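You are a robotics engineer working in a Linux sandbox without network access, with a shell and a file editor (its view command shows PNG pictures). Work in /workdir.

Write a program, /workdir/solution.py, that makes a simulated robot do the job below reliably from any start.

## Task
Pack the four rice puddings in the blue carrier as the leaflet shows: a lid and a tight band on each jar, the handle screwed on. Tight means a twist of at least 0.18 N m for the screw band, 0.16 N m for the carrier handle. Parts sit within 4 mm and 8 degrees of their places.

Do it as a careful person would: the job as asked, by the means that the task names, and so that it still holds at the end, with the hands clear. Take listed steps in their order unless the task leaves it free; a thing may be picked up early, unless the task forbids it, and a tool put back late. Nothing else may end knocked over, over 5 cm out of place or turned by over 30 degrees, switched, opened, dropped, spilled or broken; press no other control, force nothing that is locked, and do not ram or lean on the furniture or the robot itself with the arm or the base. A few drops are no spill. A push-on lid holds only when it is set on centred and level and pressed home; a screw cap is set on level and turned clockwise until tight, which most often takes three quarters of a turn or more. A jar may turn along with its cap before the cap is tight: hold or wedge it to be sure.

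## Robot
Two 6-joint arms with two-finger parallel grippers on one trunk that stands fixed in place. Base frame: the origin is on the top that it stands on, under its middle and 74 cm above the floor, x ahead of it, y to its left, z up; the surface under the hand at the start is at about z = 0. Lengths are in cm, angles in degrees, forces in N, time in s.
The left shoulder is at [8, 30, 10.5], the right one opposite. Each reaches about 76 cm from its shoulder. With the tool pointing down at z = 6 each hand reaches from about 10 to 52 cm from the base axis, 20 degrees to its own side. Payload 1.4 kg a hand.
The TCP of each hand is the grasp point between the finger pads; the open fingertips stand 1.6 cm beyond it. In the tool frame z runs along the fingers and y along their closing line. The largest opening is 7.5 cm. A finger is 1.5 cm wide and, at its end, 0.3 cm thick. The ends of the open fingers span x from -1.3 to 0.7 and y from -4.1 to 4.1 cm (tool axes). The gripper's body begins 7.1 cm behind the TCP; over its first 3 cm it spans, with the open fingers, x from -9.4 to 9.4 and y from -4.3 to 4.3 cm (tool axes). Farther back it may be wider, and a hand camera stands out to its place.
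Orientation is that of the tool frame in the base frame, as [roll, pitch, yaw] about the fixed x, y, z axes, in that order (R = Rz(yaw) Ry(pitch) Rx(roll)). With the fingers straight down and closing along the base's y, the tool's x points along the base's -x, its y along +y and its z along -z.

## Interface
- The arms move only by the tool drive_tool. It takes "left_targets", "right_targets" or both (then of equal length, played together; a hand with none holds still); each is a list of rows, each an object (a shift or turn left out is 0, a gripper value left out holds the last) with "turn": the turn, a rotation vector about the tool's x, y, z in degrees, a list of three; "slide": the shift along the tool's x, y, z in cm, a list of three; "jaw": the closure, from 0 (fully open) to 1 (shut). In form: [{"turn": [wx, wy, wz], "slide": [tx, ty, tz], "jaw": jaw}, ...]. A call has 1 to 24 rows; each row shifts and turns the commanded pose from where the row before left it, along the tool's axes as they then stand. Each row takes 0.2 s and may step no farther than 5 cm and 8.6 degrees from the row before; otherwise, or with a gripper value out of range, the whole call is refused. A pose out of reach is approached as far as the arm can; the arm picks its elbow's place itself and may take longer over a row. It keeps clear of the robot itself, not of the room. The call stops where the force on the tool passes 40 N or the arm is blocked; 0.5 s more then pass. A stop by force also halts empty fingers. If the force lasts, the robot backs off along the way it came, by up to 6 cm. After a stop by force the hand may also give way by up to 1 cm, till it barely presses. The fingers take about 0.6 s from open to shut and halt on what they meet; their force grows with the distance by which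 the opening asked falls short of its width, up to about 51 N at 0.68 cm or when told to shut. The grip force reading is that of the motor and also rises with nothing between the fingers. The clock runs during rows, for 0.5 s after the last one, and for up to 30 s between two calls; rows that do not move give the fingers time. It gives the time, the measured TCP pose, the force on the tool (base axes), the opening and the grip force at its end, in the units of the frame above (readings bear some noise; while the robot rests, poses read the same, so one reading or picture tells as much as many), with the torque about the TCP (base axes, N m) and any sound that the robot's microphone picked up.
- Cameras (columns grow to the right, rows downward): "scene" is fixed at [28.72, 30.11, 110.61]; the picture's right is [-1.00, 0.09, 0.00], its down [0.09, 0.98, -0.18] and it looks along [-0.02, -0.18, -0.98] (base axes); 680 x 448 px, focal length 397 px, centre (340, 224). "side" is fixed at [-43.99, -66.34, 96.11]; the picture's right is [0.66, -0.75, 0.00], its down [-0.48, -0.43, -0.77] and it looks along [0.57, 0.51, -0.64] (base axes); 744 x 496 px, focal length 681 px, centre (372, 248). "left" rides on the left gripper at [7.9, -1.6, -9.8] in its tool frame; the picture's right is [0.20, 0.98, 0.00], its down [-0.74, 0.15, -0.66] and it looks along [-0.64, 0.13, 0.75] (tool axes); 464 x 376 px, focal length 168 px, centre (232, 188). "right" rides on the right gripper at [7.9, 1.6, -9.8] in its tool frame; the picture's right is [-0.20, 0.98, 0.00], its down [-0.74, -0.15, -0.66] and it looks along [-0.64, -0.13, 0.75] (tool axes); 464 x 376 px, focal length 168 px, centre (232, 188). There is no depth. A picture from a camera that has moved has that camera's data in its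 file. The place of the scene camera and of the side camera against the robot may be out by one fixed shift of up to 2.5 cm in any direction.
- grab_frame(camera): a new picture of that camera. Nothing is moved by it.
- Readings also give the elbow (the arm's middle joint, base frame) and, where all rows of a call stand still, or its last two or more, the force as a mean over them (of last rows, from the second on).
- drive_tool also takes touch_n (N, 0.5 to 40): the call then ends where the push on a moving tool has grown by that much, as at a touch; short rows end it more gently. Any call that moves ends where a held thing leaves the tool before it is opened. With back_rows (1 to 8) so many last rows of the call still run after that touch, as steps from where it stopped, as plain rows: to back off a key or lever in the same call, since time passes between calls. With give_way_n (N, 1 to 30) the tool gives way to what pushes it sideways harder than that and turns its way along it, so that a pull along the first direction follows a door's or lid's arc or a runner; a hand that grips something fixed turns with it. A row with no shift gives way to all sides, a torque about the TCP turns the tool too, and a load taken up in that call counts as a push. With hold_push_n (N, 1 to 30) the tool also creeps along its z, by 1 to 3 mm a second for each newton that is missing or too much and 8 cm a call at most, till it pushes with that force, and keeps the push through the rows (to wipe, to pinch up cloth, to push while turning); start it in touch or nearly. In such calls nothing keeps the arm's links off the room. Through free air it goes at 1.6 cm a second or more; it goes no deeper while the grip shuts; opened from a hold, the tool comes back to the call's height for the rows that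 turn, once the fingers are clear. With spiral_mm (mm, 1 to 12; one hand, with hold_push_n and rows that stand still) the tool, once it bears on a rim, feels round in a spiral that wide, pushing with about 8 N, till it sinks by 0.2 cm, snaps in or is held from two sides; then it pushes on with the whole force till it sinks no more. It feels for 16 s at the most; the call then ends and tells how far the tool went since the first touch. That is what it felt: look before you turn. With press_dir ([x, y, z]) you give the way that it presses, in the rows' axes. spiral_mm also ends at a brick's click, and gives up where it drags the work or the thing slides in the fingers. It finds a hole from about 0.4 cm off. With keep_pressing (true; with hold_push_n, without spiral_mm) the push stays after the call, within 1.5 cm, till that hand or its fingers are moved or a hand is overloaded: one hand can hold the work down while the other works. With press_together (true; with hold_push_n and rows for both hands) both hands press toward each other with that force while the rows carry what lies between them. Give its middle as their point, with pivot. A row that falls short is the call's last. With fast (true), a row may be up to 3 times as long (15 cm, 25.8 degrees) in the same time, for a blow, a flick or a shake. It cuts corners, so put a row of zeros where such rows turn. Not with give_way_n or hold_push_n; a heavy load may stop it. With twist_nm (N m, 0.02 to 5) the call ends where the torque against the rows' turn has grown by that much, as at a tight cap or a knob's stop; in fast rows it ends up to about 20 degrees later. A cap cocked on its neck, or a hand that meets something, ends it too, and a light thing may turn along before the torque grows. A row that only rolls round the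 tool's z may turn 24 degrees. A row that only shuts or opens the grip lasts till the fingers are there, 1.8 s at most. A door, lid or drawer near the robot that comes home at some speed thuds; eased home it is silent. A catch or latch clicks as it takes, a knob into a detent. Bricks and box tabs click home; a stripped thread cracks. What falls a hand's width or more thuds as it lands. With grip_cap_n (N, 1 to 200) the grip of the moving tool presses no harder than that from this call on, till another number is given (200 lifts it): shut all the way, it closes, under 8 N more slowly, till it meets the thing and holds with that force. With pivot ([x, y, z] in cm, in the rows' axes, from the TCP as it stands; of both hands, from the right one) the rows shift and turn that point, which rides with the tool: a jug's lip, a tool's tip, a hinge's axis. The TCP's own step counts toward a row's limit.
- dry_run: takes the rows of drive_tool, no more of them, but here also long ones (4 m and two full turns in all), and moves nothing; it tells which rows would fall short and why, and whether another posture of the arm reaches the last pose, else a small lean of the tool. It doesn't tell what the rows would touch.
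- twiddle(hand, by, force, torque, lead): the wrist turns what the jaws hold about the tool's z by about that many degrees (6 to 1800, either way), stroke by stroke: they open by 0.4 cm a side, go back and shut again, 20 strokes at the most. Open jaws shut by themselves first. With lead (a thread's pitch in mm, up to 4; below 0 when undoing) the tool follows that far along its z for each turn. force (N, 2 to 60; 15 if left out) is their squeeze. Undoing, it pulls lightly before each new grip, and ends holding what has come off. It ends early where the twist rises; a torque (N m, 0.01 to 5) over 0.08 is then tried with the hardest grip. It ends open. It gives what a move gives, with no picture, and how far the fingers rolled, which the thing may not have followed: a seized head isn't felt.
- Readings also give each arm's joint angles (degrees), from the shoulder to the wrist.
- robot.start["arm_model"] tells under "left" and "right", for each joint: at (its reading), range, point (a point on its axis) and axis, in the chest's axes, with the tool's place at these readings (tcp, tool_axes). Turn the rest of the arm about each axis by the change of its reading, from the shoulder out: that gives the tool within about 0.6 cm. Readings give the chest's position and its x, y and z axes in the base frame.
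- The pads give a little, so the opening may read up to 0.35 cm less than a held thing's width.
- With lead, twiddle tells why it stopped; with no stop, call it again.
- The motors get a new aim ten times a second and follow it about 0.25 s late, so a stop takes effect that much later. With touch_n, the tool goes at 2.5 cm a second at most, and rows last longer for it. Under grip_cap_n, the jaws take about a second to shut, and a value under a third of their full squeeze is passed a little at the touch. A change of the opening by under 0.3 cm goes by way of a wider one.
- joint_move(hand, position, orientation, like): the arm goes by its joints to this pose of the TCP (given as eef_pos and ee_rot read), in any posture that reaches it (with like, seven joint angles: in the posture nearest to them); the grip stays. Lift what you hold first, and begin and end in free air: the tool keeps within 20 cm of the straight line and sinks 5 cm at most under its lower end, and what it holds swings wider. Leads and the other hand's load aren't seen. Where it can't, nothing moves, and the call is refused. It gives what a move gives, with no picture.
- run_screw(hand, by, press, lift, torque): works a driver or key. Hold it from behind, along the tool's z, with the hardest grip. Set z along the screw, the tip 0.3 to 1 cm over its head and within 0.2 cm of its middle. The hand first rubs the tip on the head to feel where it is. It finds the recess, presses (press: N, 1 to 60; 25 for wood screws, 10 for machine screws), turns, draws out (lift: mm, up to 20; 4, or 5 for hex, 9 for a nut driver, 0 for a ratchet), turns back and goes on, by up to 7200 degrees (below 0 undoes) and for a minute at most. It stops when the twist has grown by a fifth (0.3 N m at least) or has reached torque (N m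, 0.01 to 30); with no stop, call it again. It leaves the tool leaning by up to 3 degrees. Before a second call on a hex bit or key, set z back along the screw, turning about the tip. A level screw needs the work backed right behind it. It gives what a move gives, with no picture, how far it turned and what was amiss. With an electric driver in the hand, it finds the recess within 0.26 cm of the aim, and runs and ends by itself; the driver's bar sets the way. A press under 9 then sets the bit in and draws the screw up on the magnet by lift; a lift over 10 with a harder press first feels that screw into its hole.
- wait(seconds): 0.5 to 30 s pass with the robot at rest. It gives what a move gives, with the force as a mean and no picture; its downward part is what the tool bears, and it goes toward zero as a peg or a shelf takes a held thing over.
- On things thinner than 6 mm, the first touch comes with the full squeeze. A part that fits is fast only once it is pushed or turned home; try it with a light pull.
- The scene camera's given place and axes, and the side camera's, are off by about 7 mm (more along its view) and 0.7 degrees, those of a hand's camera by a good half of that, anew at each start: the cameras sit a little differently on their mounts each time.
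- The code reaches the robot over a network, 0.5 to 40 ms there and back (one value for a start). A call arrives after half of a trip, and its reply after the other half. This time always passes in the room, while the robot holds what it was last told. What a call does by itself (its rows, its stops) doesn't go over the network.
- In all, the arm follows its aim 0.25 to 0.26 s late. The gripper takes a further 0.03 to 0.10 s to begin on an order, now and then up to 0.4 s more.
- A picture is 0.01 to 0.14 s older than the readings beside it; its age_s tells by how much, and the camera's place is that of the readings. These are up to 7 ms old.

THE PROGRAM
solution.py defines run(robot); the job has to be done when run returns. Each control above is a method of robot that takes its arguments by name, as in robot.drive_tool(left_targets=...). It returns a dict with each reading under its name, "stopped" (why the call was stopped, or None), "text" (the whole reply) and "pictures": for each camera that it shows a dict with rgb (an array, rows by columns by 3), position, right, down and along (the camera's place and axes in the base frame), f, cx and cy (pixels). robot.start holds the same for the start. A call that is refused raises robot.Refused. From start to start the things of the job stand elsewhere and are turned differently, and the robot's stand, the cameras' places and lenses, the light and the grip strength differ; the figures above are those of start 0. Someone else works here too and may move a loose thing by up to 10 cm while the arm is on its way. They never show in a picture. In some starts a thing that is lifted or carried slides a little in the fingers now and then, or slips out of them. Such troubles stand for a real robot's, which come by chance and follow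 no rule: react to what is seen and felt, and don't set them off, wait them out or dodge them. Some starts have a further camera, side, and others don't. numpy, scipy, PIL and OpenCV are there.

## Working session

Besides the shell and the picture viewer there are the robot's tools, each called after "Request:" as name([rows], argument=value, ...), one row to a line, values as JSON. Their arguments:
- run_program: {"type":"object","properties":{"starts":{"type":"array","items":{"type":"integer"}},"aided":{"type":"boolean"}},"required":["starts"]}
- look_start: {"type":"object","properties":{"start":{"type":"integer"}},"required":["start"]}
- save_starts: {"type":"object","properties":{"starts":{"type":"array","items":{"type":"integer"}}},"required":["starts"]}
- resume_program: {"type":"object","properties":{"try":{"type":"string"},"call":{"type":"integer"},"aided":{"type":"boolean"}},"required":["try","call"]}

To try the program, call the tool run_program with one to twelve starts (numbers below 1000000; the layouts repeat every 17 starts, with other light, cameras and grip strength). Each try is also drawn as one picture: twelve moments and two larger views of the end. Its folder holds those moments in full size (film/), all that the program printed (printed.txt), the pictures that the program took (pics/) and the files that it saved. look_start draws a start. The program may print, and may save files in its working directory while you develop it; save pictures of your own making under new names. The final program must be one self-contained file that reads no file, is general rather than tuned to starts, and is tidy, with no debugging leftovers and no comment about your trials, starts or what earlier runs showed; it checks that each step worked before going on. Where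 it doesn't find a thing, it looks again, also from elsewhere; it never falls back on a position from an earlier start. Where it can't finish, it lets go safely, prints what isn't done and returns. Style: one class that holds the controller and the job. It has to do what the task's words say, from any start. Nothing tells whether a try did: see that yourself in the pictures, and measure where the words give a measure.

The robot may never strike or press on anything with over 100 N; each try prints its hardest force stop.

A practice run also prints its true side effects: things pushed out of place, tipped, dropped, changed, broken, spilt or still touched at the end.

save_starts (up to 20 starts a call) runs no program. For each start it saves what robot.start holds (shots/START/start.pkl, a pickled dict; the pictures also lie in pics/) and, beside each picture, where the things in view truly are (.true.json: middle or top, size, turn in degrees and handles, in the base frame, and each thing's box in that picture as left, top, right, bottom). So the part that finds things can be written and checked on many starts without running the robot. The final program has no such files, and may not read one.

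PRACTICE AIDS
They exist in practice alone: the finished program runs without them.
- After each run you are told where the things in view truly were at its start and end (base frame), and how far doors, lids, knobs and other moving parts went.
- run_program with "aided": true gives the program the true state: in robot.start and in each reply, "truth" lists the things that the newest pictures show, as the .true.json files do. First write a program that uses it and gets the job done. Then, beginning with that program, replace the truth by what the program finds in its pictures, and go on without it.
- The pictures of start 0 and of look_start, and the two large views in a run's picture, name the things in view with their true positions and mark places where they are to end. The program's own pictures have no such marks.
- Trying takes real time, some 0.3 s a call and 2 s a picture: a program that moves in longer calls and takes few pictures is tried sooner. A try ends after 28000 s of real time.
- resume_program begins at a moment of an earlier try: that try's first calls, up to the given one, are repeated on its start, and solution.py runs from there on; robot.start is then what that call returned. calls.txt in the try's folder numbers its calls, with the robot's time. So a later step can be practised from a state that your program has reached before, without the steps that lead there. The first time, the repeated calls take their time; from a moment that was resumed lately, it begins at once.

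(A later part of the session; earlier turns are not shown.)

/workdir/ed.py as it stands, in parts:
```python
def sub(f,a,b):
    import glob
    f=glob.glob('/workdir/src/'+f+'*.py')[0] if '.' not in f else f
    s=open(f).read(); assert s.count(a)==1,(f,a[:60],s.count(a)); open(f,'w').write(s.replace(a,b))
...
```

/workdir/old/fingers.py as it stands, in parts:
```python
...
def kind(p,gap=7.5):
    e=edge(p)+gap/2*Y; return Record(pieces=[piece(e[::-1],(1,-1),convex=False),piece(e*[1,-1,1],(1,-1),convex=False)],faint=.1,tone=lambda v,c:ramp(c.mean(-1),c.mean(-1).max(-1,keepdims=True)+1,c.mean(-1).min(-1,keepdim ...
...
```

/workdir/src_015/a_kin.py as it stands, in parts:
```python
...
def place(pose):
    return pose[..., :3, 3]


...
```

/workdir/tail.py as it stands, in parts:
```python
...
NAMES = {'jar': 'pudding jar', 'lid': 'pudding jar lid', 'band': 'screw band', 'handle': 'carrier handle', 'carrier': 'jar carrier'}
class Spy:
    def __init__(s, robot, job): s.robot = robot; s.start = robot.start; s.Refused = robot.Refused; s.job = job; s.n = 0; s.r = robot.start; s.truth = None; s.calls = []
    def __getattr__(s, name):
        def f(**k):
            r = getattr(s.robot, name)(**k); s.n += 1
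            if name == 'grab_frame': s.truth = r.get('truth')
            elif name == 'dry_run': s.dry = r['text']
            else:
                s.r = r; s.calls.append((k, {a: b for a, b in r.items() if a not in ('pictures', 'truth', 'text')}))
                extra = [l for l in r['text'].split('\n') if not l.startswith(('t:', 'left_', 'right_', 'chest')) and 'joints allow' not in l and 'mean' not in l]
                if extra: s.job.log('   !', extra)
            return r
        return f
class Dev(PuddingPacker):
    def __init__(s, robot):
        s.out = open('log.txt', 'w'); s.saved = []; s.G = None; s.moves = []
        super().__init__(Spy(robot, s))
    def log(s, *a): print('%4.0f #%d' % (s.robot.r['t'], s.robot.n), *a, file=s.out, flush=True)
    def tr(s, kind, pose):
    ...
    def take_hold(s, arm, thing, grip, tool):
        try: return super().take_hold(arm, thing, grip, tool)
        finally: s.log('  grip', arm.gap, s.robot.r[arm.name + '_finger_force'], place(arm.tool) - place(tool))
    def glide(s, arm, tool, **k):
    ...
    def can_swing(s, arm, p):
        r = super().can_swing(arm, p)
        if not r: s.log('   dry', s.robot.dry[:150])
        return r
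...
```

```bash
cd /workdir && python - <<'E'
from ed import sub
sub('tail.py', """        def f(**k):
            r = getattr(s.robot, name)(**k); s.n += 1
""", """        def f(**k):
            drop = name == 'drive_tool' and s.job.dropping
            if drop:
                arm = s.job.dropping; s.job.dropping = None; rows = k[arm.name + '_targets']; at = int(s.job.chance.uniform(.15, .9) * (len(rows) - 1))
                rows = [dict(row) for row in rows[:at + 3]][:20]; rows[min(at, len(rows) - 1)]['jaw'] = max(0, 1 - (arm.gap + .7) / 7.5)
                k = {arm.name + '_targets': rows + [{'slide': [0, 0, 0]}] * 2 + [{'jaw': 1}]}
            r = getattr(s.robot, name)(**k); s.n += 1
            if drop: r['stopped'] = 'injected'; s.job.log('DROP at row', at, place(arm.tool))
""")
sub('tail.py', """        super().__init__(Spy(robot, s))
""", """        s.dropping = None; s.chance = np.random.default_rng(SEED + int(1000 * sum(robot.start['left_eef_pos']))); s.picks = {}
        s.drops = {(name, int(s.chance.integers(1, 1 + (1 if name == 'handle' else 4)))) for name in DROPS}
        super().__init__(Spy(robot, s))
    def swing(s, *routes, **k):
        arm = routes[0][0]
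        if arm.hold and (key := (arm.hold.thing.kind.name, s.picks.get(arm.hold.thing.kind.name))) in s.drops: s.drops.remove(key); s.dropping = arm
        return super().swing(*routes, **k)
""")
sub('tail.py', """        finally: s.log('  grip',""", """        finally: s.picks[thing.kind.name] = s.picks.get(thing.kind.name, 0) + (thing.seat is None); s.log('  grip',""")
sub('tail.py', "class Spy:", "DROPS = ['jar', 'lid', 'band', 'handle']; SEED = 0\nclass Spy:")
sub('tail.py', "if extra: s.job.log", "if extra and 'torque grew' not in extra[0]: s.job.log")
sub('tail.py', "if not r: s.log('   dry', s.robot.dry[:150])", "if not r: s.log('   dry', s.robot.dry[27:110])")
E
./mk.sh; cat dev.py | head -60; cat src/a_kin.py | sed -n 1,60p
```

```text
import glob,pickle,sys,time,os
os.environ['OMP_NUM_THREADS']='1'; os.environ['OPENBLAS_NUM_THREADS']='1'
for f in sorted(glob.glob('/workdir/src/*.py')): exec(compile(open(f).read(),f,'exec'))
np.set_printoptions(precision=2,suppress=True,linewidth=220)
def load(run):
    V=[Record(**v) for v in pickle.load(open(f'runs/{run}/views.pkl','rb'))]
    A={h:Record(name=h,base=shift([6,30*s,10.5]),errors=USUAL_ERRORS.copy()) for h,s in(('left',1),('right',-1))}
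    seen={}
    for v in V:
        v.arm=A[v.arm]; v.m=v.arm.mount=inv(v.tool)@v.eye; aim_view(v); v.open=open_pixels(v)
        for t in v.truth or []: seen[(t['name'],tuple(np.round(t['centre'])))]=t
    for a in A.values():
        a.white=white_of([v for v in V if v.arm is a]); a.mount=pose_of(np.mean([step_of(v.m) for v in V if v.arm is a],0))
    return list(A.values()),V,[seen[k] for k in sorted(seen)]
def draw(view,kind,pose,im,k=1,col=(0,255,0),o=(0,0)):
    p=carry(pose,contour(view,kind,pose)[0]); p=p[sees(view,p)]
    for u in project(view,p): cv2.circle(im,tuple(((u-o+.5)*k-.5).round().astype(int).tolist()),0,col,-1)
def tile(I,n,name='v/a.png'):
    I=list(I)
    while len(I)%n: I.append(I[0]*0)
    cv2.imwrite(name,np.vstack([np.hstack(I[i:i+n]) for i in range(0,len(I),n)])[...,::-1])
def loadcal(run):
    A,V,T=load(run); E,C=pickle.load(open(f'runs/{run}/cal.pkl','rb'))
    for a,e in zip(A,E): a.errors=e
    for v in V: aim_view(v)
    tc=[t for t in T if t['name']=='jar carrier'][0]; dy=((yaw_of(C)/DEG-tc['yaw']+45)%90-45)*DEG
    G=shift(place(C))@about(Z,dy)@shift([-tc['centre'][0],-tc['centre'][1],0])
    for t in T: t['c']=carry(G,np.array([t['centre']]))[0]; t['k']=t['name'].split()[-1]; t['y']=t.get('yaw',0)*DEG+dy
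    return A,V,T,C
KIND={'jar':JAR,'lid':LID,'band':BAND,'handle':HANDLE}
def crop(v,kind,P,n=150,w=None,over=True):
    c=carry(P,np.array([[0,0,kind.height/2]])); u=project(v,c)[0]; w=w or int(np.abs(project(v,carry(P,np.vstack([p.corners for p in kind.pieces])))-u).max()*2.5)
    o=u-(w-1)/2; im=cv2.resize(cv2.getRectSubPix(v.image,(w,w),tuple(u)),(n,n),interpolation=cv2.INTER_CUBIC)
    if over: draw(v,kind,P,im,n/w,(0,0,255),o)
    return im
def truthfit(V,t,n=8):
    kind=KIND[t['k']]; W=sorted([v for v in V if sees(v,t['c']+grid((-2,2),(-2,2),(0,))).all()],key=lambda v:norm(place(v.eye)-t['c']))[:n]; S=[sight_of(v,kind) for v in W]
    G=[shift(t['c'])@spin(t['tilt']*DEG*np.array([np.cos(a),np.sin(a),0]))@about(Z,t['y'])@along(Z,-kind.height/2) for a in (t['y']+np.arange(6)*np.pi/3 if 3<t['tilt']<60 else [t['y']])]
    return max([fit_pose(S,g,(1,1,1,10,10,10),(3,2,1.2,1,1)) for g in G],key=lambda f:f.score),W
KIND['board']=BOARD
def loadthings(run,C): return [Record(kind=KIND[k],pose=p) for k,p in pickle.load(open(f'runs/{run}/things.pkl','rb'))]+[Record(kind=CARRIER,pose=C)]
KIND['carrier']=CARRIER
def loadrun(run):
    A={h:Record(name=h,base=shift([6,30*s,10.5]),mirror=np.array([s,1,1,1,s,s]),failures=[],**c) for (h,s),c in zip((('left',1),('right',-1)),pickle.load(open(f'runs/{run}/cal.pkl','rb')))}
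    for a,b in((A['left'],A['right']),(A['right'],A['left'])): a.other=b; a.joints=a.parked=PARKED*a.mirror
    V=[]; f=open(f'runs/{run}/views.pkl','rb')
    while True:
        try: v=Record(**pickle.load(f))
        except EOFError: break
        v.arm=A[v.arm]; aim_view(v); v.open=open_pixels(v); v.things=[Record(kind=KIND[k],pose=p,seat=s) for k,p,s in v.things]; V.append(v)
    return list(A.values()),V
def byn(V,n): return [v for v in V if v.n==n][0]
def big(v,k,P,w=80,n=400,over=True,norm_=97):
    c=carry(P,np.array([[0,0,k.height/2]])); u=project(v,c)[0].round()
    im=cv2.getRectSubPix(v.image,(w,w),tuple(u-.5)).astype(float); im=(255*np.clip(im/np.percentile(im,norm_),0,1)**.8).astype(np.uint8)
    im=cv2.resize(im,(n,n),interpolation=cv2.INTER_CUBIC); p=carry(P,contour(v,k,P)[0]); p=p[sees(v,p)]
    for x in project(v,p) if over else (): cv2.circle(im,tuple(((x-u+w/2+.5)*n/w-.5).round().astype(int).tolist()),1,(255,0,0),-1)
    return im[::-1,::-1]
NAMES = {'jar': 'pudding jar', 'lid': 'pudding jar lid', 'band': 'screw band', 'handle': 'carrier handle', 'carrier': 'jar carrier'}
def tframe(V):
"""Packs four rice puddings into the carrier: jars, then lids, then screw bands, then the handle.

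The hand cameras survey the table, and the carrier's edges serve as the pattern by which each arm
is calibrated. Every part is then measured before it is gripped, in the fingers, and once it is set.
Lengths are in cm, poses are 4 x 4 matrices, and most helpers take whole stacks of them.
"""
from types import SimpleNamespace as Record

import cv2
import numpy as np
from numpy.linalg import inv, norm
from scipy.ndimage import binary_opening, distance_transform_edt, map_coordinates
from scipy.spatial.transform import Rotation

DEG = np.pi / 180
X, Y, Z = np.eye(3)


# ---------------------------------------------------------------------------------------- poses

def shift(offset):
    offset = np.asarray(offset, float)
    pose = np.broadcast_to(np.eye(4), offset.shape[:-1] + (4, 4)).copy()
    pose[..., :3, 3] = offset
    return pose


def spin(vector):
    """The pose that turns by a rotation vector."""
    vector = np.array(vector, float)
    pose = shift(0 * vector)
    if vector.size:
        pose[..., :3, :3] = Rotation.from_rotvec(vector.reshape(-1, 3)).as_matrix().reshape(vector.shape + (3,))
    return pose


def about(axis, angle):
    return spin(np.multiply.outer(angle, axis))


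def along(axis, length):
    return shift(np.multiply.outer(length, axis))


def place(pose):
    return pose[..., :3, 3]


def turn_of(pose):
    return Rotation.from_matrix(pose[..., :3, :3].reshape(-1, 3, 3)).as_rotvec().reshape(pose.shape[:-2] + (3,))


def step_of(pose):
    """A pose as six numbers: its shift and its rotation vector."""
    return np.concatenate([place(pose), turn_of(pose)], -1)


def pose_of(step):
    return shift(step[..., :3]) @ spin(step[..., 3:])
```

Request:
run_program(starts=[19,21,23,24,26,31,32,33], aided=true)

```text
start 19: the program ran to its end; ended at 1093 s after 715 calls; force stops 0; side effects: none; picture: runs/016_start19/film.png
truly, at the start (base frame, cm): jar carrier middle [40.6, 10.7, 2.0], turned -12.0 degrees; pudding jar middle [29.2, 56.4, 4.0], turned -43.0 degrees; pudding jar lid middle [37.9, -9.3, 2.1], turned -112.0 degrees; pudding jar middle [37.1, 29.5, 4.3], turned 57.0 degrees; pudding jar lid middle [17.2, -3.7, 1.1], turned -179.0 degrees; pudding jar middle [25.6, 45.9, 4.3], turned 178.0 degrees; pudding jar lid middle [27.4, -23.9, 2.1], turned 142.0 degrees; pudding jar middle [23.8, 21.2, 3.3], turned 24.0 degrees; pudding jar lid middle [45.5, -16.2, 2.1], turned -25.0 degrees; screw band middle [55.3, -15.5, 0.8], turned -15.0 degrees; screw band middle [31.2, -33.3, 0.8], turned -158.0 degrees; screw band middle [47.5, -24.8, 1.8], turned 118.0 degrees; screw band middle [20.0, 10.9, 0.8], turned 107.0 degrees; carrier handle middle [16.3, -18.5, 6.1], turned -56.0 degrees; pudding board middle [35.5, 42.0, 0.5], turned -90.0 degrees; lid board middle [35.5, -16.0, 1.0], turned -90.0 degrees
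truly, at the end (base frame, cm): jar carrier middle [40.6, 10.7, 2.0], turned -12.0 degrees; pudding jar middle [44.1, 5.2, 4.3], turned -103.0 degrees; pudding jar lid middle [44.0, 5.2, 8.1], turned -92.0 degrees; pudding jar middle [46.1, 14.2, 4.3], turned 80.0 degrees; pudding jar lid middle [37.0, 16.3, 8.1], turned -132.0 degrees; pudding jar middle [37.0, 16.2, 4.3], turned 168.0 degrees; pudding jar lid middle [46.0, 14.2, 8.1], turned 179.0 degrees; pudding jar middle [35.1, 7.3, 4.3], turned -102.0 degrees; pudding jar lid middle [35.0, 7.2, 8.1], turned -4.0 degrees; screw band middle [46.1, 14.2, 7.4], turned -86.0 degrees; screw band middle [35.1, 7.3, 7.4], turned -177.0 degrees; screw band middle [37.0, 16.2, 7.4], turned 66.0 degrees; screw band middle [44.1, 5.2, 7.4], turned 24.0 degrees; carrier handle middle [40.6, 10.7, 8.9], turned -2.0 degrees; napkin middle [34.4, -47.9, 2.0], its own corners [[37.2, -40.3, 0.1], [42.2, -48.4, 0.1], [32.9, -59.1, 0.1], [25.8, -52.4, 0.1]], 27% lying open; pudding board middle [35.5, 42.0, 0.5], turned -90.0 degrees
truly, parts that move: left lid clip turns from 0 (shut) to 70 (open) degrees: 70 at the start, 70 to 70 on the way, 70 at the end
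Looking again: the jar has slipped out.
Looking again: the lid has slipped out.
Looking again: the band has slipped out.
Looking again: the handle has slipped out.
real 1087 cpu 82

start 21: the program ran to its end; ended at 1256 s after 751 calls; force stops 13, the hardest at 42 N; side effects: none; picture: runs/016_start21/film.png
truly, at the start (base frame, cm): jar carrier middle [38.8, 16.3, 2.0], turned -80.0 degrees; pudding jar middle [47.7, 35.0, 4.3], turned -110.0 degrees; pudding jar lid middle [42.1, -5.4, 2.1], turned 15.0 degrees; pudding jar middle [20.3, 18.7, 3.3], turned -177.0 degrees; pudding jar lid middle [53.2, -21.5, 1.1], turned -174.0 degrees; pudding jar middle [26.0, 34.9, 4.3], turned 93.0 degrees; pudding jar lid middle [28.8, -30.9, 1.3], turned 34.0 degrees; pudding jar middle [19.9, 26.9, 3.3], turned 30.0 degrees; pudding jar lid middle [17.5, -10.9, 1.1], turned 138.0 degrees; screw band middle [44.2, -27.3, 1.8], turned 83.0 degrees; screw band middle [32.9, -16.4, 1.8], turned -99.0 degrees; screw band middle [17.2, 9.5, 0.8], turned -38.0 degrees; screw band middle [20.7, -1.9, 1.3], turned 36.0 degrees; carrier handle middle [32.6, 1.3, 6.1], turned -140.0 degrees; pudding board middle [37.3, 42.1, 0.5], turned -91.0 degrees; lid board middle [35.5, -16.0, 1.0], turned -90.0 degrees
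truly, at the end (base frame, cm): jar carrier middle [39.0, 16.1, 2.0], turned -80.0 degrees; pudding jar middle [44.5, 12.1, 4.4], turned -80.0 degrees; pudding jar lid middle [42.1, -5.4, 2.1], turned 15.0 degrees; pudding jar middle [22.2, 17.9, 3.3], turned -127.0 degrees; pudding jar lid middle [53.2, -21.5, 1.1], turned -174.0 degrees; pudding jar middle [26.0, 34.9, 4.3], turned 93.0 degrees; pudding jar lid middle [28.8, -30.9, 1.3], turned 34.0 degrees; pudding jar middle [40.3, 39.1, 4.3], turned 105.0 degrees; pudding jar lid middle [17.5, -10.9, 1.1], turned 138.0 degrees; screw band middle [44.2, -27.3, 1.8], turned 83.0 degrees; screw band middle [32.9, -16.4, 1.8], turned -99.0 degrees; screw band middle [17.2, 9.5, 0.8], turned -38.0 degrees; screw band middle [20.7, -1.9, 1.3], turned 36.0 degrees; carrier handle middle [39.0, 16.1, 8.9], turned -101.0 degrees; napkin middle [34.5, -47.9, 2.1], its own corners [[37.2, -40.3, 0.1], [42.2, -48.4, 0.1], [32.9, -59.1, 0.1], [26.0, -52.7, 0.1]], 27% lying open; daisy pitcher middle [22.5, -59.8, 6.0], turned -90.0 degrees
Looking again: the jar has slipped out.
Looking again: the jar does not go into its place.
Looking again: the jar does not go into its place.
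Looking again: the left hand was stopped on its way.
Looking again: the jar does not go into its place.
Looking again: the jar does not go into its place.
Looking again: the handle has slipped out.
Not done: 4 of 4 jars.
Not done: 4 of 4 lids.
Not done: 4 of 4 bands.
real 1233 cpu 218

start 23: the program ran to its end; ended at 1246 s after 826 calls; force stops 0; side effects: none; picture: runs/016_start23/film.png
truly, at the start (base frame, cm): jar carrier middle [37.8, -3.8, 2.0], turned 99.0 degrees; pudding jar middle [30.4, 14.0, 4.3], turned -91.0 degrees; pudding jar lid middle [26.7, -48.5, 2.1], turned -15.0 degrees; pudding jar middle [25.1, 37.7, 3.8], turned 54.0 degrees; pudding jar lid middle [35.7, -19.9, 1.1], turned -166.0 degrees; pudding jar middle [37.4, 35.8, 4.3], turned 109.0 degrees; pudding jar lid middle [23.5, -25.6, 2.1], turned 25.0 degrees; pudding jar middle [48.2, 25.2, 4.3], turned 126.0 degrees; pudding jar lid middle [21.6, -8.4, 1.1], turned 100.0 degrees; screw band middle [55.2, -36.3, 0.8], turned 159.0 degrees; screw band middle [38.3, -35.5, 1.8], turned 92.0 degrees; screw band middle [42.9, -50.7, 1.3], turned -170.0 degrees; screw band middle [21.9, -39.0, 1.8], turned 161.0 degrees; carrier handle middle [33.1, -48.4, 7.1], turned 16.0 degrees; pudding board middle [34.7, 22.9, 0.5], turned -84.0 degrees; napkin middle [34.5, -67.9, 2.1], its own corners [[37.2, -60.3, 0.1], [42.2, -68.4, 0.1], [32.9, -79.1, 0.1], [26.0, -72.7, 0.1]], 27% lying open
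truly, at the end (base frame, cm): jar carrier middle [37.8, -3.8, 2.0], turned 99.0 degrees; pudding jar middle [41.7, 1.4, 4.3], turned -171.0 degrees; pudding jar lid middle [28.9, -46.4, 2.1], turned -12.0 degrees; pudding jar middle [32.6, 0.0, 4.3], turned -79.0 degrees; pudding jar lid middle [32.5, -0.1, 8.1], turned -136.0 degrees; pudding jar middle [34.0, -9.1, 4.3], turned 10.0 degrees; pudding jar lid middle [43.1, -7.6, 8.1], turned 4.0 degrees; pudding jar middle [43.1, -7.6, 4.3], turned 9.0 degrees; pudding jar lid middle [34.0, -9.0, 8.1], turned 79.0 degrees; screw band middle [43.1, -7.6, 7.4], turned 102.0 degrees; screw band middle [34.0, -9.1, 7.4], turned 44.0 degrees; screw band middle [39.0, -15.8, 2.1], turned -94.0 degrees; screw band middle [32.6, 0.0, 7.4], turned -174.0 degrees; carrier handle middle [37.8, -3.8, 8.9], turned 160.0 degrees; lid board middle [34.8, -35.7, 1.0], turned -88.0 degrees; pudding board middle [34.7, 22.9, 0.5], turned -84.0 degrees
Looking again: the right hand was stopped on its way.
Looking again: the lid has slipped out.
Looking again: no lid is seen within reach.
Looking again: no lid is seen within reach.
Looking again: no lid is seen within reach.
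Looking again: no lid is seen within reach.
Looking again: no lid is seen within reach.
Looking again: the band has slipped out.
Looking again: the handle has slipped out.
Not done: 1 of 4 lids.
Not done: 1 of 4 bands.
real 1216 cpu 150

start 24: the program ran to its end; ended at 2199 s after 1472 calls; force stops 0; side effects: none; picture: runs/016_start24/film.png
truly, at the start (base frame, cm): jar carrier middle [38.2, 21.4, 2.0], turned -62.0 degrees; pudding jar middle [22.8, 64.6, 4.3], turned 39.0 degrees; pudding jar lid middle [34.8, -21.4, 1.1], turned 101.0 degrees; pudding jar middle [21.0, 50.7, 4.3], turned 118.0 degrees; pudding jar lid middle [47.9, -11.1, 2.1], turned 71.0 degrees; pudding jar middle [37.2, 49.7, 4.3], turned 32.0 degrees; pudding jar lid middle [20.9, 19.5, 1.1], turned 27.0 degrees; pudding jar middle [15.7, 43.4, 3.8], turned -25.0 degrees; pudding jar lid middle [42.7, -20.0, 1.7], turned -128.0 degrees; screw band middle [26.9, -18.9, 1.8], turned 168.0 degrees; screw band middle [16.5, -3.9, 0.8], turned 110.0 degrees; screw band middle [20.5, 10.9, 0.8], turned -110.0 degrees; screw band middle [19.1, -13.4, 1.3], turned -95.0 degrees; carrier handle middle [37.6, -10.9, 7.1], turned 5.0 degrees; napkin middle [34.5, -37.9, 2.1], its own corners [[37.2, -30.3, 0.1], [42.2, -38.4, 0.1], [32.9, -49.1, 0.1], [26.0, -42.7, 0.1]], 27% lying open; pudding carrier leaflet middle [62.9, 20.7, 13.3], turned -91.0 degrees
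truly, at the end (base frame, cm): jar carrier middle [38.2, 21.4, 2.0], turned -62.0 degrees; pudding jar middle [40.1, 27.6, 4.3], turned 31.0 degrees; pudding jar lid middle [36.3, 15.3, 8.1], turned 123.0 degrees; pudding jar middle [36.3, 15.2, 4.3], turned 28.0 degrees; pudding jar lid middle [40.1, 27.6, 8.1], turned 120.0 degrees; pudding jar middle [44.4, 19.5, 4.3], turned 29.0 degrees; pudding jar lid middle [37.1, 23.5, 4.6], turned 73.0 degrees; pudding jar middle [31.9, 23.3, 4.3], turned -62.0 degrees; pudding jar lid middle [44.4, 19.5, 8.1], turned -78.0 degrees; screw band middle [36.3, 15.2, 7.4], turned 108.0 degrees; screw band middle [23.6, 12.1, 0.8], turned 150.0 degrees; screw band middle [44.4, 19.5, 7.4], turned -177.0 degrees; screw band middle [40.1, 27.6, 7.4], turned -174.0 degrees; carrier handle middle [23.8, 33.1, 6.1], turned 175.0 degrees; daisy pitcher middle [22.5, -49.8, 6.0], turned -90.0 degrees; napkin middle [34.5, -37.9, 2.1], its own corners [[37.2, -30.3, 0.1], [42.2, -38.4, 0.1], [32.9, -49.1, 0.1], [26.0, -42.7, 0.1]], 27% lying open
truly, parts that move: left lid clip turns from 0 (shut) to 70 (open) degrees: 70 at the start, 70 to 70 on the way, 70 at the end
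Looking again: the jar has slipped out.
Looking again: the jar has slipped out.
Looking again: the jar has slipped out.
Looking again: there is no way to set the jar down as it is held.
Looking again: the lid has slipped out.
Looking again: the lid is not where it was.
Looking again: no lid is seen within reach.
Looking again: no lid is seen within reach.
Looking again: no lid is seen within reach.
Looking again: no lid is seen within reach.
Looking again: the band has slipped out.
Looking again: the band is not where it was.
Looking again: the band does not go into its place.
Looking again: the handle has slipped out.
Looking again: the handle has slipped out.
Looking again: the handle does not go into its place.
Looking again: the handle does not go into its place.
Looking again: the handle does not go into its place.
Looking again: the handle does not go into its place.
Not done: 1 of 4 lids.
Not done: 1 of 4 bands.
Not done: 1 of 1 handles.
real 2344 cpu 299

start 26: the program ran to its end; ended at 1362 s after 967 calls; force stops 0; side effects: none; picture: runs/016_start26/film.png
truly, at the start (base frame, cm): jar carrier middle [34.4, 5.4, 2.0], turned -86.0 degrees; pudding jar middle [47.5, 44.3, 4.3], turned -101.0 degrees; pudding jar lid middle [47.4, -12.7, 2.1], turned -54.0 degrees; pudding jar middle [38.4, 49.4, 4.3], turned 70.0 degrees; pudding jar lid middle [17.4, -9.4, 1.1], turned -145.0 degrees; pudding jar middle [22.4, 29.4, 4.3], turned 84.0 degrees; pudding jar lid middle [38.7, -10.2, 2.1], turned 24.0 degrees; pudding jar middle [42.0, 24.1, 4.3], turned -19.0 degrees; pudding jar lid middle [17.2, -1.9, 1.1], turned 5.0 degrees; screw band middle [37.5, -23.5, 1.8], turned 75.0 degrees; screw band middle [24.0, -29.0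, 1.8], turned 64.0 degrees; screw band middle [46.4, -30.8, 1.8], turned -64.0 degrees; carrier handle middle [49.9, -4.8, 6.1], turned -98.0 degrees; pudding board middle [35.5, 37.0, 0.5], turned -90.0 degrees; lid board middle [35.5, -21.0, 1.0], turned -90.0 degrees; napkin middle [34.5, -52.9, 2.1], its own corners [[37.2, -45.3, 0.1], [42.2, -53.4, 0.1], [32.9, -64.1, 0.1], [26.0, -57.7, 0.1]], 27% lying open
truly, at the end (base frame, cm): jar carrier middle [34.4, 5.4, 2.0], turned -86.0 degrees; pudding jar middle [38.6, 10.4, 4.3], turned -85.0 degrees; pudding jar lid middle [39.3, 1.2, 8.1], turned -76.0 degrees; pudding jar middle [29.5, 9.6, 4.3], turned 4.0 degrees; pudding jar lid middle [38.6, 10.4, 8.1], turned -99.0 degrees; pudding jar middle [30.1, 0.5, 4.3], turned 5.0 degrees; pudding jar lid middle [40.3, -6.0, 1.3], turned -37.0 degrees; pudding jar middle [39.3, 1.2, 4.3], turned 5.0 degrees; pudding jar lid middle [30.1, 0.5, 8.1], turned 24.0 degrees; screw band middle [38.6, 10.4, 7.4], turned 46.0 degrees; screw band middle [30.1, 0.5, 7.4], turned 18.0 degrees; screw band middle [39.3, 1.2, 7.4], turned -50.0 degrees; screw band middle [35.4, -8.7, 1.8], turned 32.0 degrees; carrier handle middle [43.8, 6.8, 3.9], turned -84.0 degrees; napkin middle [34.5, -52.9, 2.1], its own corners [[37.2, -45.3, 0.1], [42.2, -53.4, 0.1], [32.9, -64.1, 0.1], [26.0, -57.7, 0.1]], 27% lying open; pudding board middle [35.5, 37.0, 0.5], turned -90.0 degrees
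truly, parts that move: left lid clip turns from 0 (shut) to 70 (open) degrees: 70 at the start, 70 to 70 on the way, 70 at the end
Looking again: the jar has slipped out.
Looking again: no jar is seen within reach.
Looking again: no jar is seen within reach.
Looking again: the lid has slipped out.
Looking again: no lid is seen within reach.
Looking again: no lid is seen within reach.
Looking again: no lid is seen within reach.
Looking again: no lid is seen within reach.
Looking again: no lid is seen within reach.
Looking again: the band has slipped out.
Looking again: the fingers missed the band.
Looking again: the handle has slipped out.
Looking again: no handle is seen within reach.
Looking again: no handle is seen within reach.
Looking again: no handle is seen within reach.
Looking again: no handle is seen within reach.
Looking again: the handle is not where it was.
Not done: 1 of 4 lids.
Not done: 1 of 4 bands.
Not done: 1 of 1 handles.
real 1291 cpu 252

start 31: the program ran to its end; ended at 1075 s after 848 calls; force stops 0; side effects: none; picture: runs/016_start31/film.png
truly, at the start (base frame, cm): jar carrier middle [35.5, -7.0, 2.0], turned -90.0 degrees; pudding jar middle [33.7, 37.6, 3.8], turned -20.0 degrees; pudding jar lid middle [16.6, -34.8, 1.1], turned -115.0 degrees; pudding jar middle [51.9, 29.5, 3.8], turned -84.0 degrees; pudding jar lid middle [27.3, -21.7, 1.7], turned -145.0 degrees; pudding jar middle [27.6, 7.3, 3.9], turned -137.0 degrees; pudding jar lid middle [36.7, -21.1, 1.3], turned -77.0 degrees; pudding jar middle [25.8, 17.5, 4.3], turned 146.0 degrees; pudding jar lid middle [49.5, -5.5, 1.1], turned -97.0 degrees; screw band middle [49.2, -42.4, 1.8], turned -36.0 degrees; screw band middle [25.9, -46.6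, 1.8], turned 11.0 degrees; screw band middle [19.3, -7.9, 0.8], turned -107.0 degrees; screw band middle [39.0, -42.9, 1.8], turned 21.0 degrees; carrier handle middle [52.6, -32.6, 6.1], turned -146.0 degrees; pudding board middle [35.1, 21.9, 0.5], turned -94.0 degrees; napkin middle [34.5, -67.9, 2.1], its own corners [[37.2, -60.3, 0.1], [42.2, -68.4, 0.1], [32.9, -79.1, 0.1], [26.0, -72.7, 0.1]], 27% lying open
truly, at the end (base frame, cm): jar carrier middle [35.5, -7.0, 2.0], turned -90.0 degrees; pudding jar middle [30.9, -2.3, 4.3], turned 180.0 degrees; pudding jar lid middle [30.8, -11.6, 8.1], turned -65.0 degrees; pudding jar middle [40.0, -11.6, 4.3], turned -180.0 degrees; pudding jar lid middle [40.1, -2.4, 8.1], turned -157.0 degrees; pudding jar middle [30.9, -11.6, 4.3], turned -179.0 degrees; pudding jar lid middle [40.1, -11.6, 8.1], turned -36.0 degrees; pudding jar middle [40.1, -2.4, 4.3], turned -178.0 degrees; pudding jar lid middle [30.9, -2.3, 8.1], turned -125.0 degrees; screw band middle [40.0, -11.6, 7.4], turned -89.0 degrees; screw band middle [30.9, -11.6, 7.4], turned -80.0 degrees; screw band middle [30.9, -2.3, 7.4], turned 172.0 degrees; screw band middle [40.1, -2.4, 7.4], turned -16.0 degrees; carrier handle middle [35.5, -7.0, 8.9], turned -174.0 degrees; lid board middle [35.5, -36.0, 1.0], turned -90.0 degrees; pudding board middle [35.1, 21.9, 0.5], turned -94.0 degrees
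Looking again: the jar has slipped out.
Looking again: the lid has slipped out.
Looking again: the band has slipped out.
Looking again: the handle has slipped out.
real 1048 cpu 105

start 32: the program ran to its end; ended at 1307 s after 882 calls; force stops 0; side effects: none; picture: runs/016_start32/film.png
truly, at the start (base frame, cm): jar carrier middle [36.5, 15.9, 2.0], turned -98.0 degrees; pudding jar middle [29.4, 47.5, 4.3], turned -142.0 degrees; pudding jar lid middle [29.4, -23.1, 2.1], turned -157.0 degrees; pudding jar middle [50.9, 41.4, 4.0], turned -92.0 degrees; pudding jar lid middle [31.3, -0.9, 1.3], turned -142.0 degrees; pudding jar middle [16.6, 23.4, 3.3], turned -148.0 degrees; pudding jar lid middle [19.4, -0.3, 1.1], turned 13.0 degrees; pudding jar middle [35.7, 33.6, 4.3], turned 17.0 degrees; pudding jar lid middle [19.1, 15.8, 1.1], turned -2.0 degrees; screw band middle [32.2, -33.9, 0.8], turned -175.0 degrees; screw band middle [16.0, -9.1, 0.8], turned 121.0 degrees; screw band middle [44.9, -23.8, 1.8], turned 70.0 degrees; carrier handle middle [36.6, -9.6, 7.1], turned -108.0 degrees; pudding board middle [35.5, 42.0, 0.5], turned -90.0 degrees; lid board middle [35.5, -16.0, 1.0], turned -90.0 degrees; napkin middle [34.5, -47.9, 2.1], its own corners [[37.2, -40.3, 0.1], [42.2, -48.4, 0.1], [32.9, -59.1, 0.1], [26.0, -52.7, 0.1]], 27% lying open
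truly, at the end (base frame, cm): jar carrier middle [36.6, 15.9, 2.0], turned -99.0 degrees; pudding jar middle [40.4, 10.6, 4.3], turned 174.0 degrees; pudding jar lid middle [40.4, 10.6, 8.1], turned -124.0 degrees; pudding jar middle [31.3, 12.0, 4.3], turned -96.0 degrees; pudding jar lid middle [32.7, 21.0, 8.1], turned -123.0 degrees; pudding jar middle [32.7, 21.1, 4.3], turned 172.0 degrees; pudding jar lid middle [31.3, 12.0, 8.1], turned 42.0 degrees; pudding jar middle [41.8, 19.8, 4.3], turned -8.0 degrees; pudding jar lid middle [30.6, 16.9, 4.1], turned 10.0 degrees; screw band middle [40.4, 10.6, 7.4], turned 157.0 degrees; screw band middle [37.1, 15.5, 3.6], turned 119.0 degrees; screw band middle [31.3, 12.0, 7.4], turned 56.0 degrees; screw band middle [32.7, 21.1, 7.4], turned 110.0 degrees; carrier handle middle [36.6, 15.9, 9.1], turned 85.0 degrees; pudding board middle [35.5, 42.0, 0.5], turned -90.0 degrees; napkin middle [34.5, -47.9, 2.1], its own corners [[37.2, -40.3, 0.1], [42.2, -48.4, 0.1], [32.9, -59.1, 0.1], [26.0, -52.7, 0.1]], 27% lying open
truly, parts that move: left lid clip turns from 0 (shut) to 70 (open) degrees: 70 at the start, 70 to 70 on the way, 70 at the end
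Looking again: the jar is not where it was.
Looking again: the jar has slipped out.
Looking again: the lid has slipped out.
Looking again: no lid is seen within reach.
Looking again: no lid is seen within reach.
Looking again: no lid is seen within reach.
Looking again: no lid is seen within reach.
Looking again: no lid is seen within reach.
Looking again: the band has slipped out.
Looking again: the handle has slipped out.
Not done: 1 of 4 lids.
Not done: 1 of 4 bands.
real 1236 cpu 162

start 33: the program ran to its end; ended at 1189 s after 821 calls; force stops 0; side effects: none; picture: runs/016_start33/film.png
truly, at the start (base frame, cm): jar carrier middle [19.7, 0.6, 2.0], turned -176.0 degrees; pudding jar middle [45.3, 29.2, 4.3], turned 137.0 degrees; pudding jar lid middle [43.5, -13.8, 2.1], turned -84.0 degrees; pudding jar middle [19.7, 22.7, 3.8], turned -105.0 degrees; pudding jar lid middle [47.9, 14.9, 1.1], turned -76.0 degrees; pudding jar middle [31.9, 33.0, 4.3], turned 38.0 degrees; pudding jar lid middle [17.5, -22.5, 1.1], turned 140.0 degrees; pudding jar middle [38.9, 43.5, 4.3], turned 125.0 degrees; pudding jar lid middle [33.2, -17.7, 2.1], turned -146.0 degrees; screw band middle [54.4, -24.1, 0.8], turned 78.0 degrees; screw band middle [33.2, -42.9, 0.8], turned -129.0 degrees; screw band middle [28.1, -27.6, 1.8], turned 45.0 degrees; screw band middle [42.7, -33.2, 1.8], turned -16.0 degrees; carrier handle middle [35.4, -30.1, 7.1], turned 0.0 degrees; pudding board middle [36.3, 35.2, 0.5], turned -91.0 degrees; lid board middle [35.5, -26.0, 1.0], turned -90.0 degrees
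truly, at the end (base frame, cm): jar carrier middle [19.7, 0.6, 2.0], turned -176.0 degrees; pudding jar middle [15.4, -4.3, 4.3], turned 93.0 degrees; pudding jar lid middle [14.8, 4.8, 8.1], turned -29.0 degrees; pudding jar middle [24.0, 5.5, 4.3], turned 95.0 degrees; pudding jar lid middle [15.4, -4.2, 8.1], turned -125.0 degrees; pudding jar middle [14.8, 4.8, 4.3], turned 94.0 degrees; pudding jar lid middle [24.6, -3.8, 8.1], turned -125.0 degrees; pudding jar middle [24.6, -3.7, 4.3], turned 4.0 degrees; pudding jar lid middle [24.0, 5.5, 8.1], turned -110.0 degrees; screw band middle [14.8, 4.8, 7.4], turned 49.0 degrees; screw band middle [15.4, -4.3, 7.4], turned -84.0 degrees; screw band middle [24.0, 5.5, 7.4], turned 25.0 degrees; screw band middle [24.6, -3.7, 7.4], turned -168.0 degrees; carrier handle middle [23.7, 1.6, 4.4], turned -93.0 degrees; pudding board middle [36.3, 35.2, 0.5], turned -91.0 degrees; napkin middle [34.5, -57.9, 2.1], its own corners [[37.2, -50.3, 0.1], [42.2, -58.4, 0.1], [32.9, -69.1, 0.1], [26.0, -62.7, 0.1]], 27% lying open
Looking again: the jar has slipped out.
Looking again: the fingers missed the jar.
Looking again: the lid has slipped out.
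Looking again: the band has slipped out.
Looking again: the handle has slipped out.
Looking again: no handle is seen within reach.
Looking again: no handle is seen within reach.
Looking again: no handle is seen within reach.
Looking again: no handle is seen within reach.
Looking again: no handle is seen within reach.
Not done: 1 of 1 handles.
real 1181 cpu 150
```

```bash
cd /workdir; cat > sm.py <<'E'
import sys,re
for run in sys.argv[1:]:
    print('==',run); last=set()
    for l in open(f'runs/{run}/log.txt'):
        l=re.sub(r' +',' ',l.strip())
        if 'STOCK' in l:
            l=' '.join(l.split()[:3])+' '+' '.join(m for m in re.findall(r'\w\w\(.*?\)',l) if int(re.search(r't(\d+)',m[2:]).group(1))>29 or float(m.split()[-1][:-1])<.62)+' '+l[l.index('cpu'):].split('[')[0]
        elif 'PICK' in l:
            if 'seat None' not in l and int(re.search(r'\] t(\d+)',l).group(1))<30: continue
            l=l[:l.rindex('[')]
        elif not re.search('DROP|UNFOUND|SETBACK|NOT SEATED| ! ',l) or 'slipped' in l: continue
        key=re.sub(r'[\d.]+','',l.split(' ',2)[2]) if 'UNFOUND' in l or 'within reach' in l else None
        if key in last: continue
        if key: last.add(key)
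        if 'DROP' in l: last=set()
        if 'STOCK cpu' in l.replace('  ',' '): continue
        print(l.replace('RuntimeError','')[:150])
E
python sm.py 016_start19 016_start21 016_start23 016_start31
```

```text
== 016_start19Traceback (most recent call last):
  File "/workdir/sm.py", line 7, in <module>
    l=' '.join(l.split()[:3])+' '+' '.join(m for m in re.findall(r'\w\w\(.*?\)',l) if int(re.search(r't(\d+)',m[2:]).group(1))>29 or float(m.split()[-1][:-1])<.62)+' '+l[l.index('cpu'):].split('[')[0]
                                  ~~~~~~~~^^^^^^^^^^^^^^^^^^^^^^^^^^^^^^^^^^^^^^^^^^^^^^^^^^^^^^^^^^^^^^^^^^^^^^^^^^^^^^^^^^^^^^^^^^^^^^^^^^^^^^^^^^^^^^^^^^^^^^^^^
  File "/workdir/sm.py", line 7, in <genexpr>
    l=' '.join(l.split()[:3])+' '+' '.join(m for m in re.findall(r'\w\w\(.*?\)',l) if int(re.search(r't(\d+)',m[2:]).group(1))>29 or float(m.split()[-1][:-1])<.62)+' '+l[l.index('cpu'):].split('[')[0]
                                                                                          ^^^^^^^^^^^^^^^^^^^^^^^^^^^^^^^^
AttributeError: 'NoneType' object has no attribute 'group'
```

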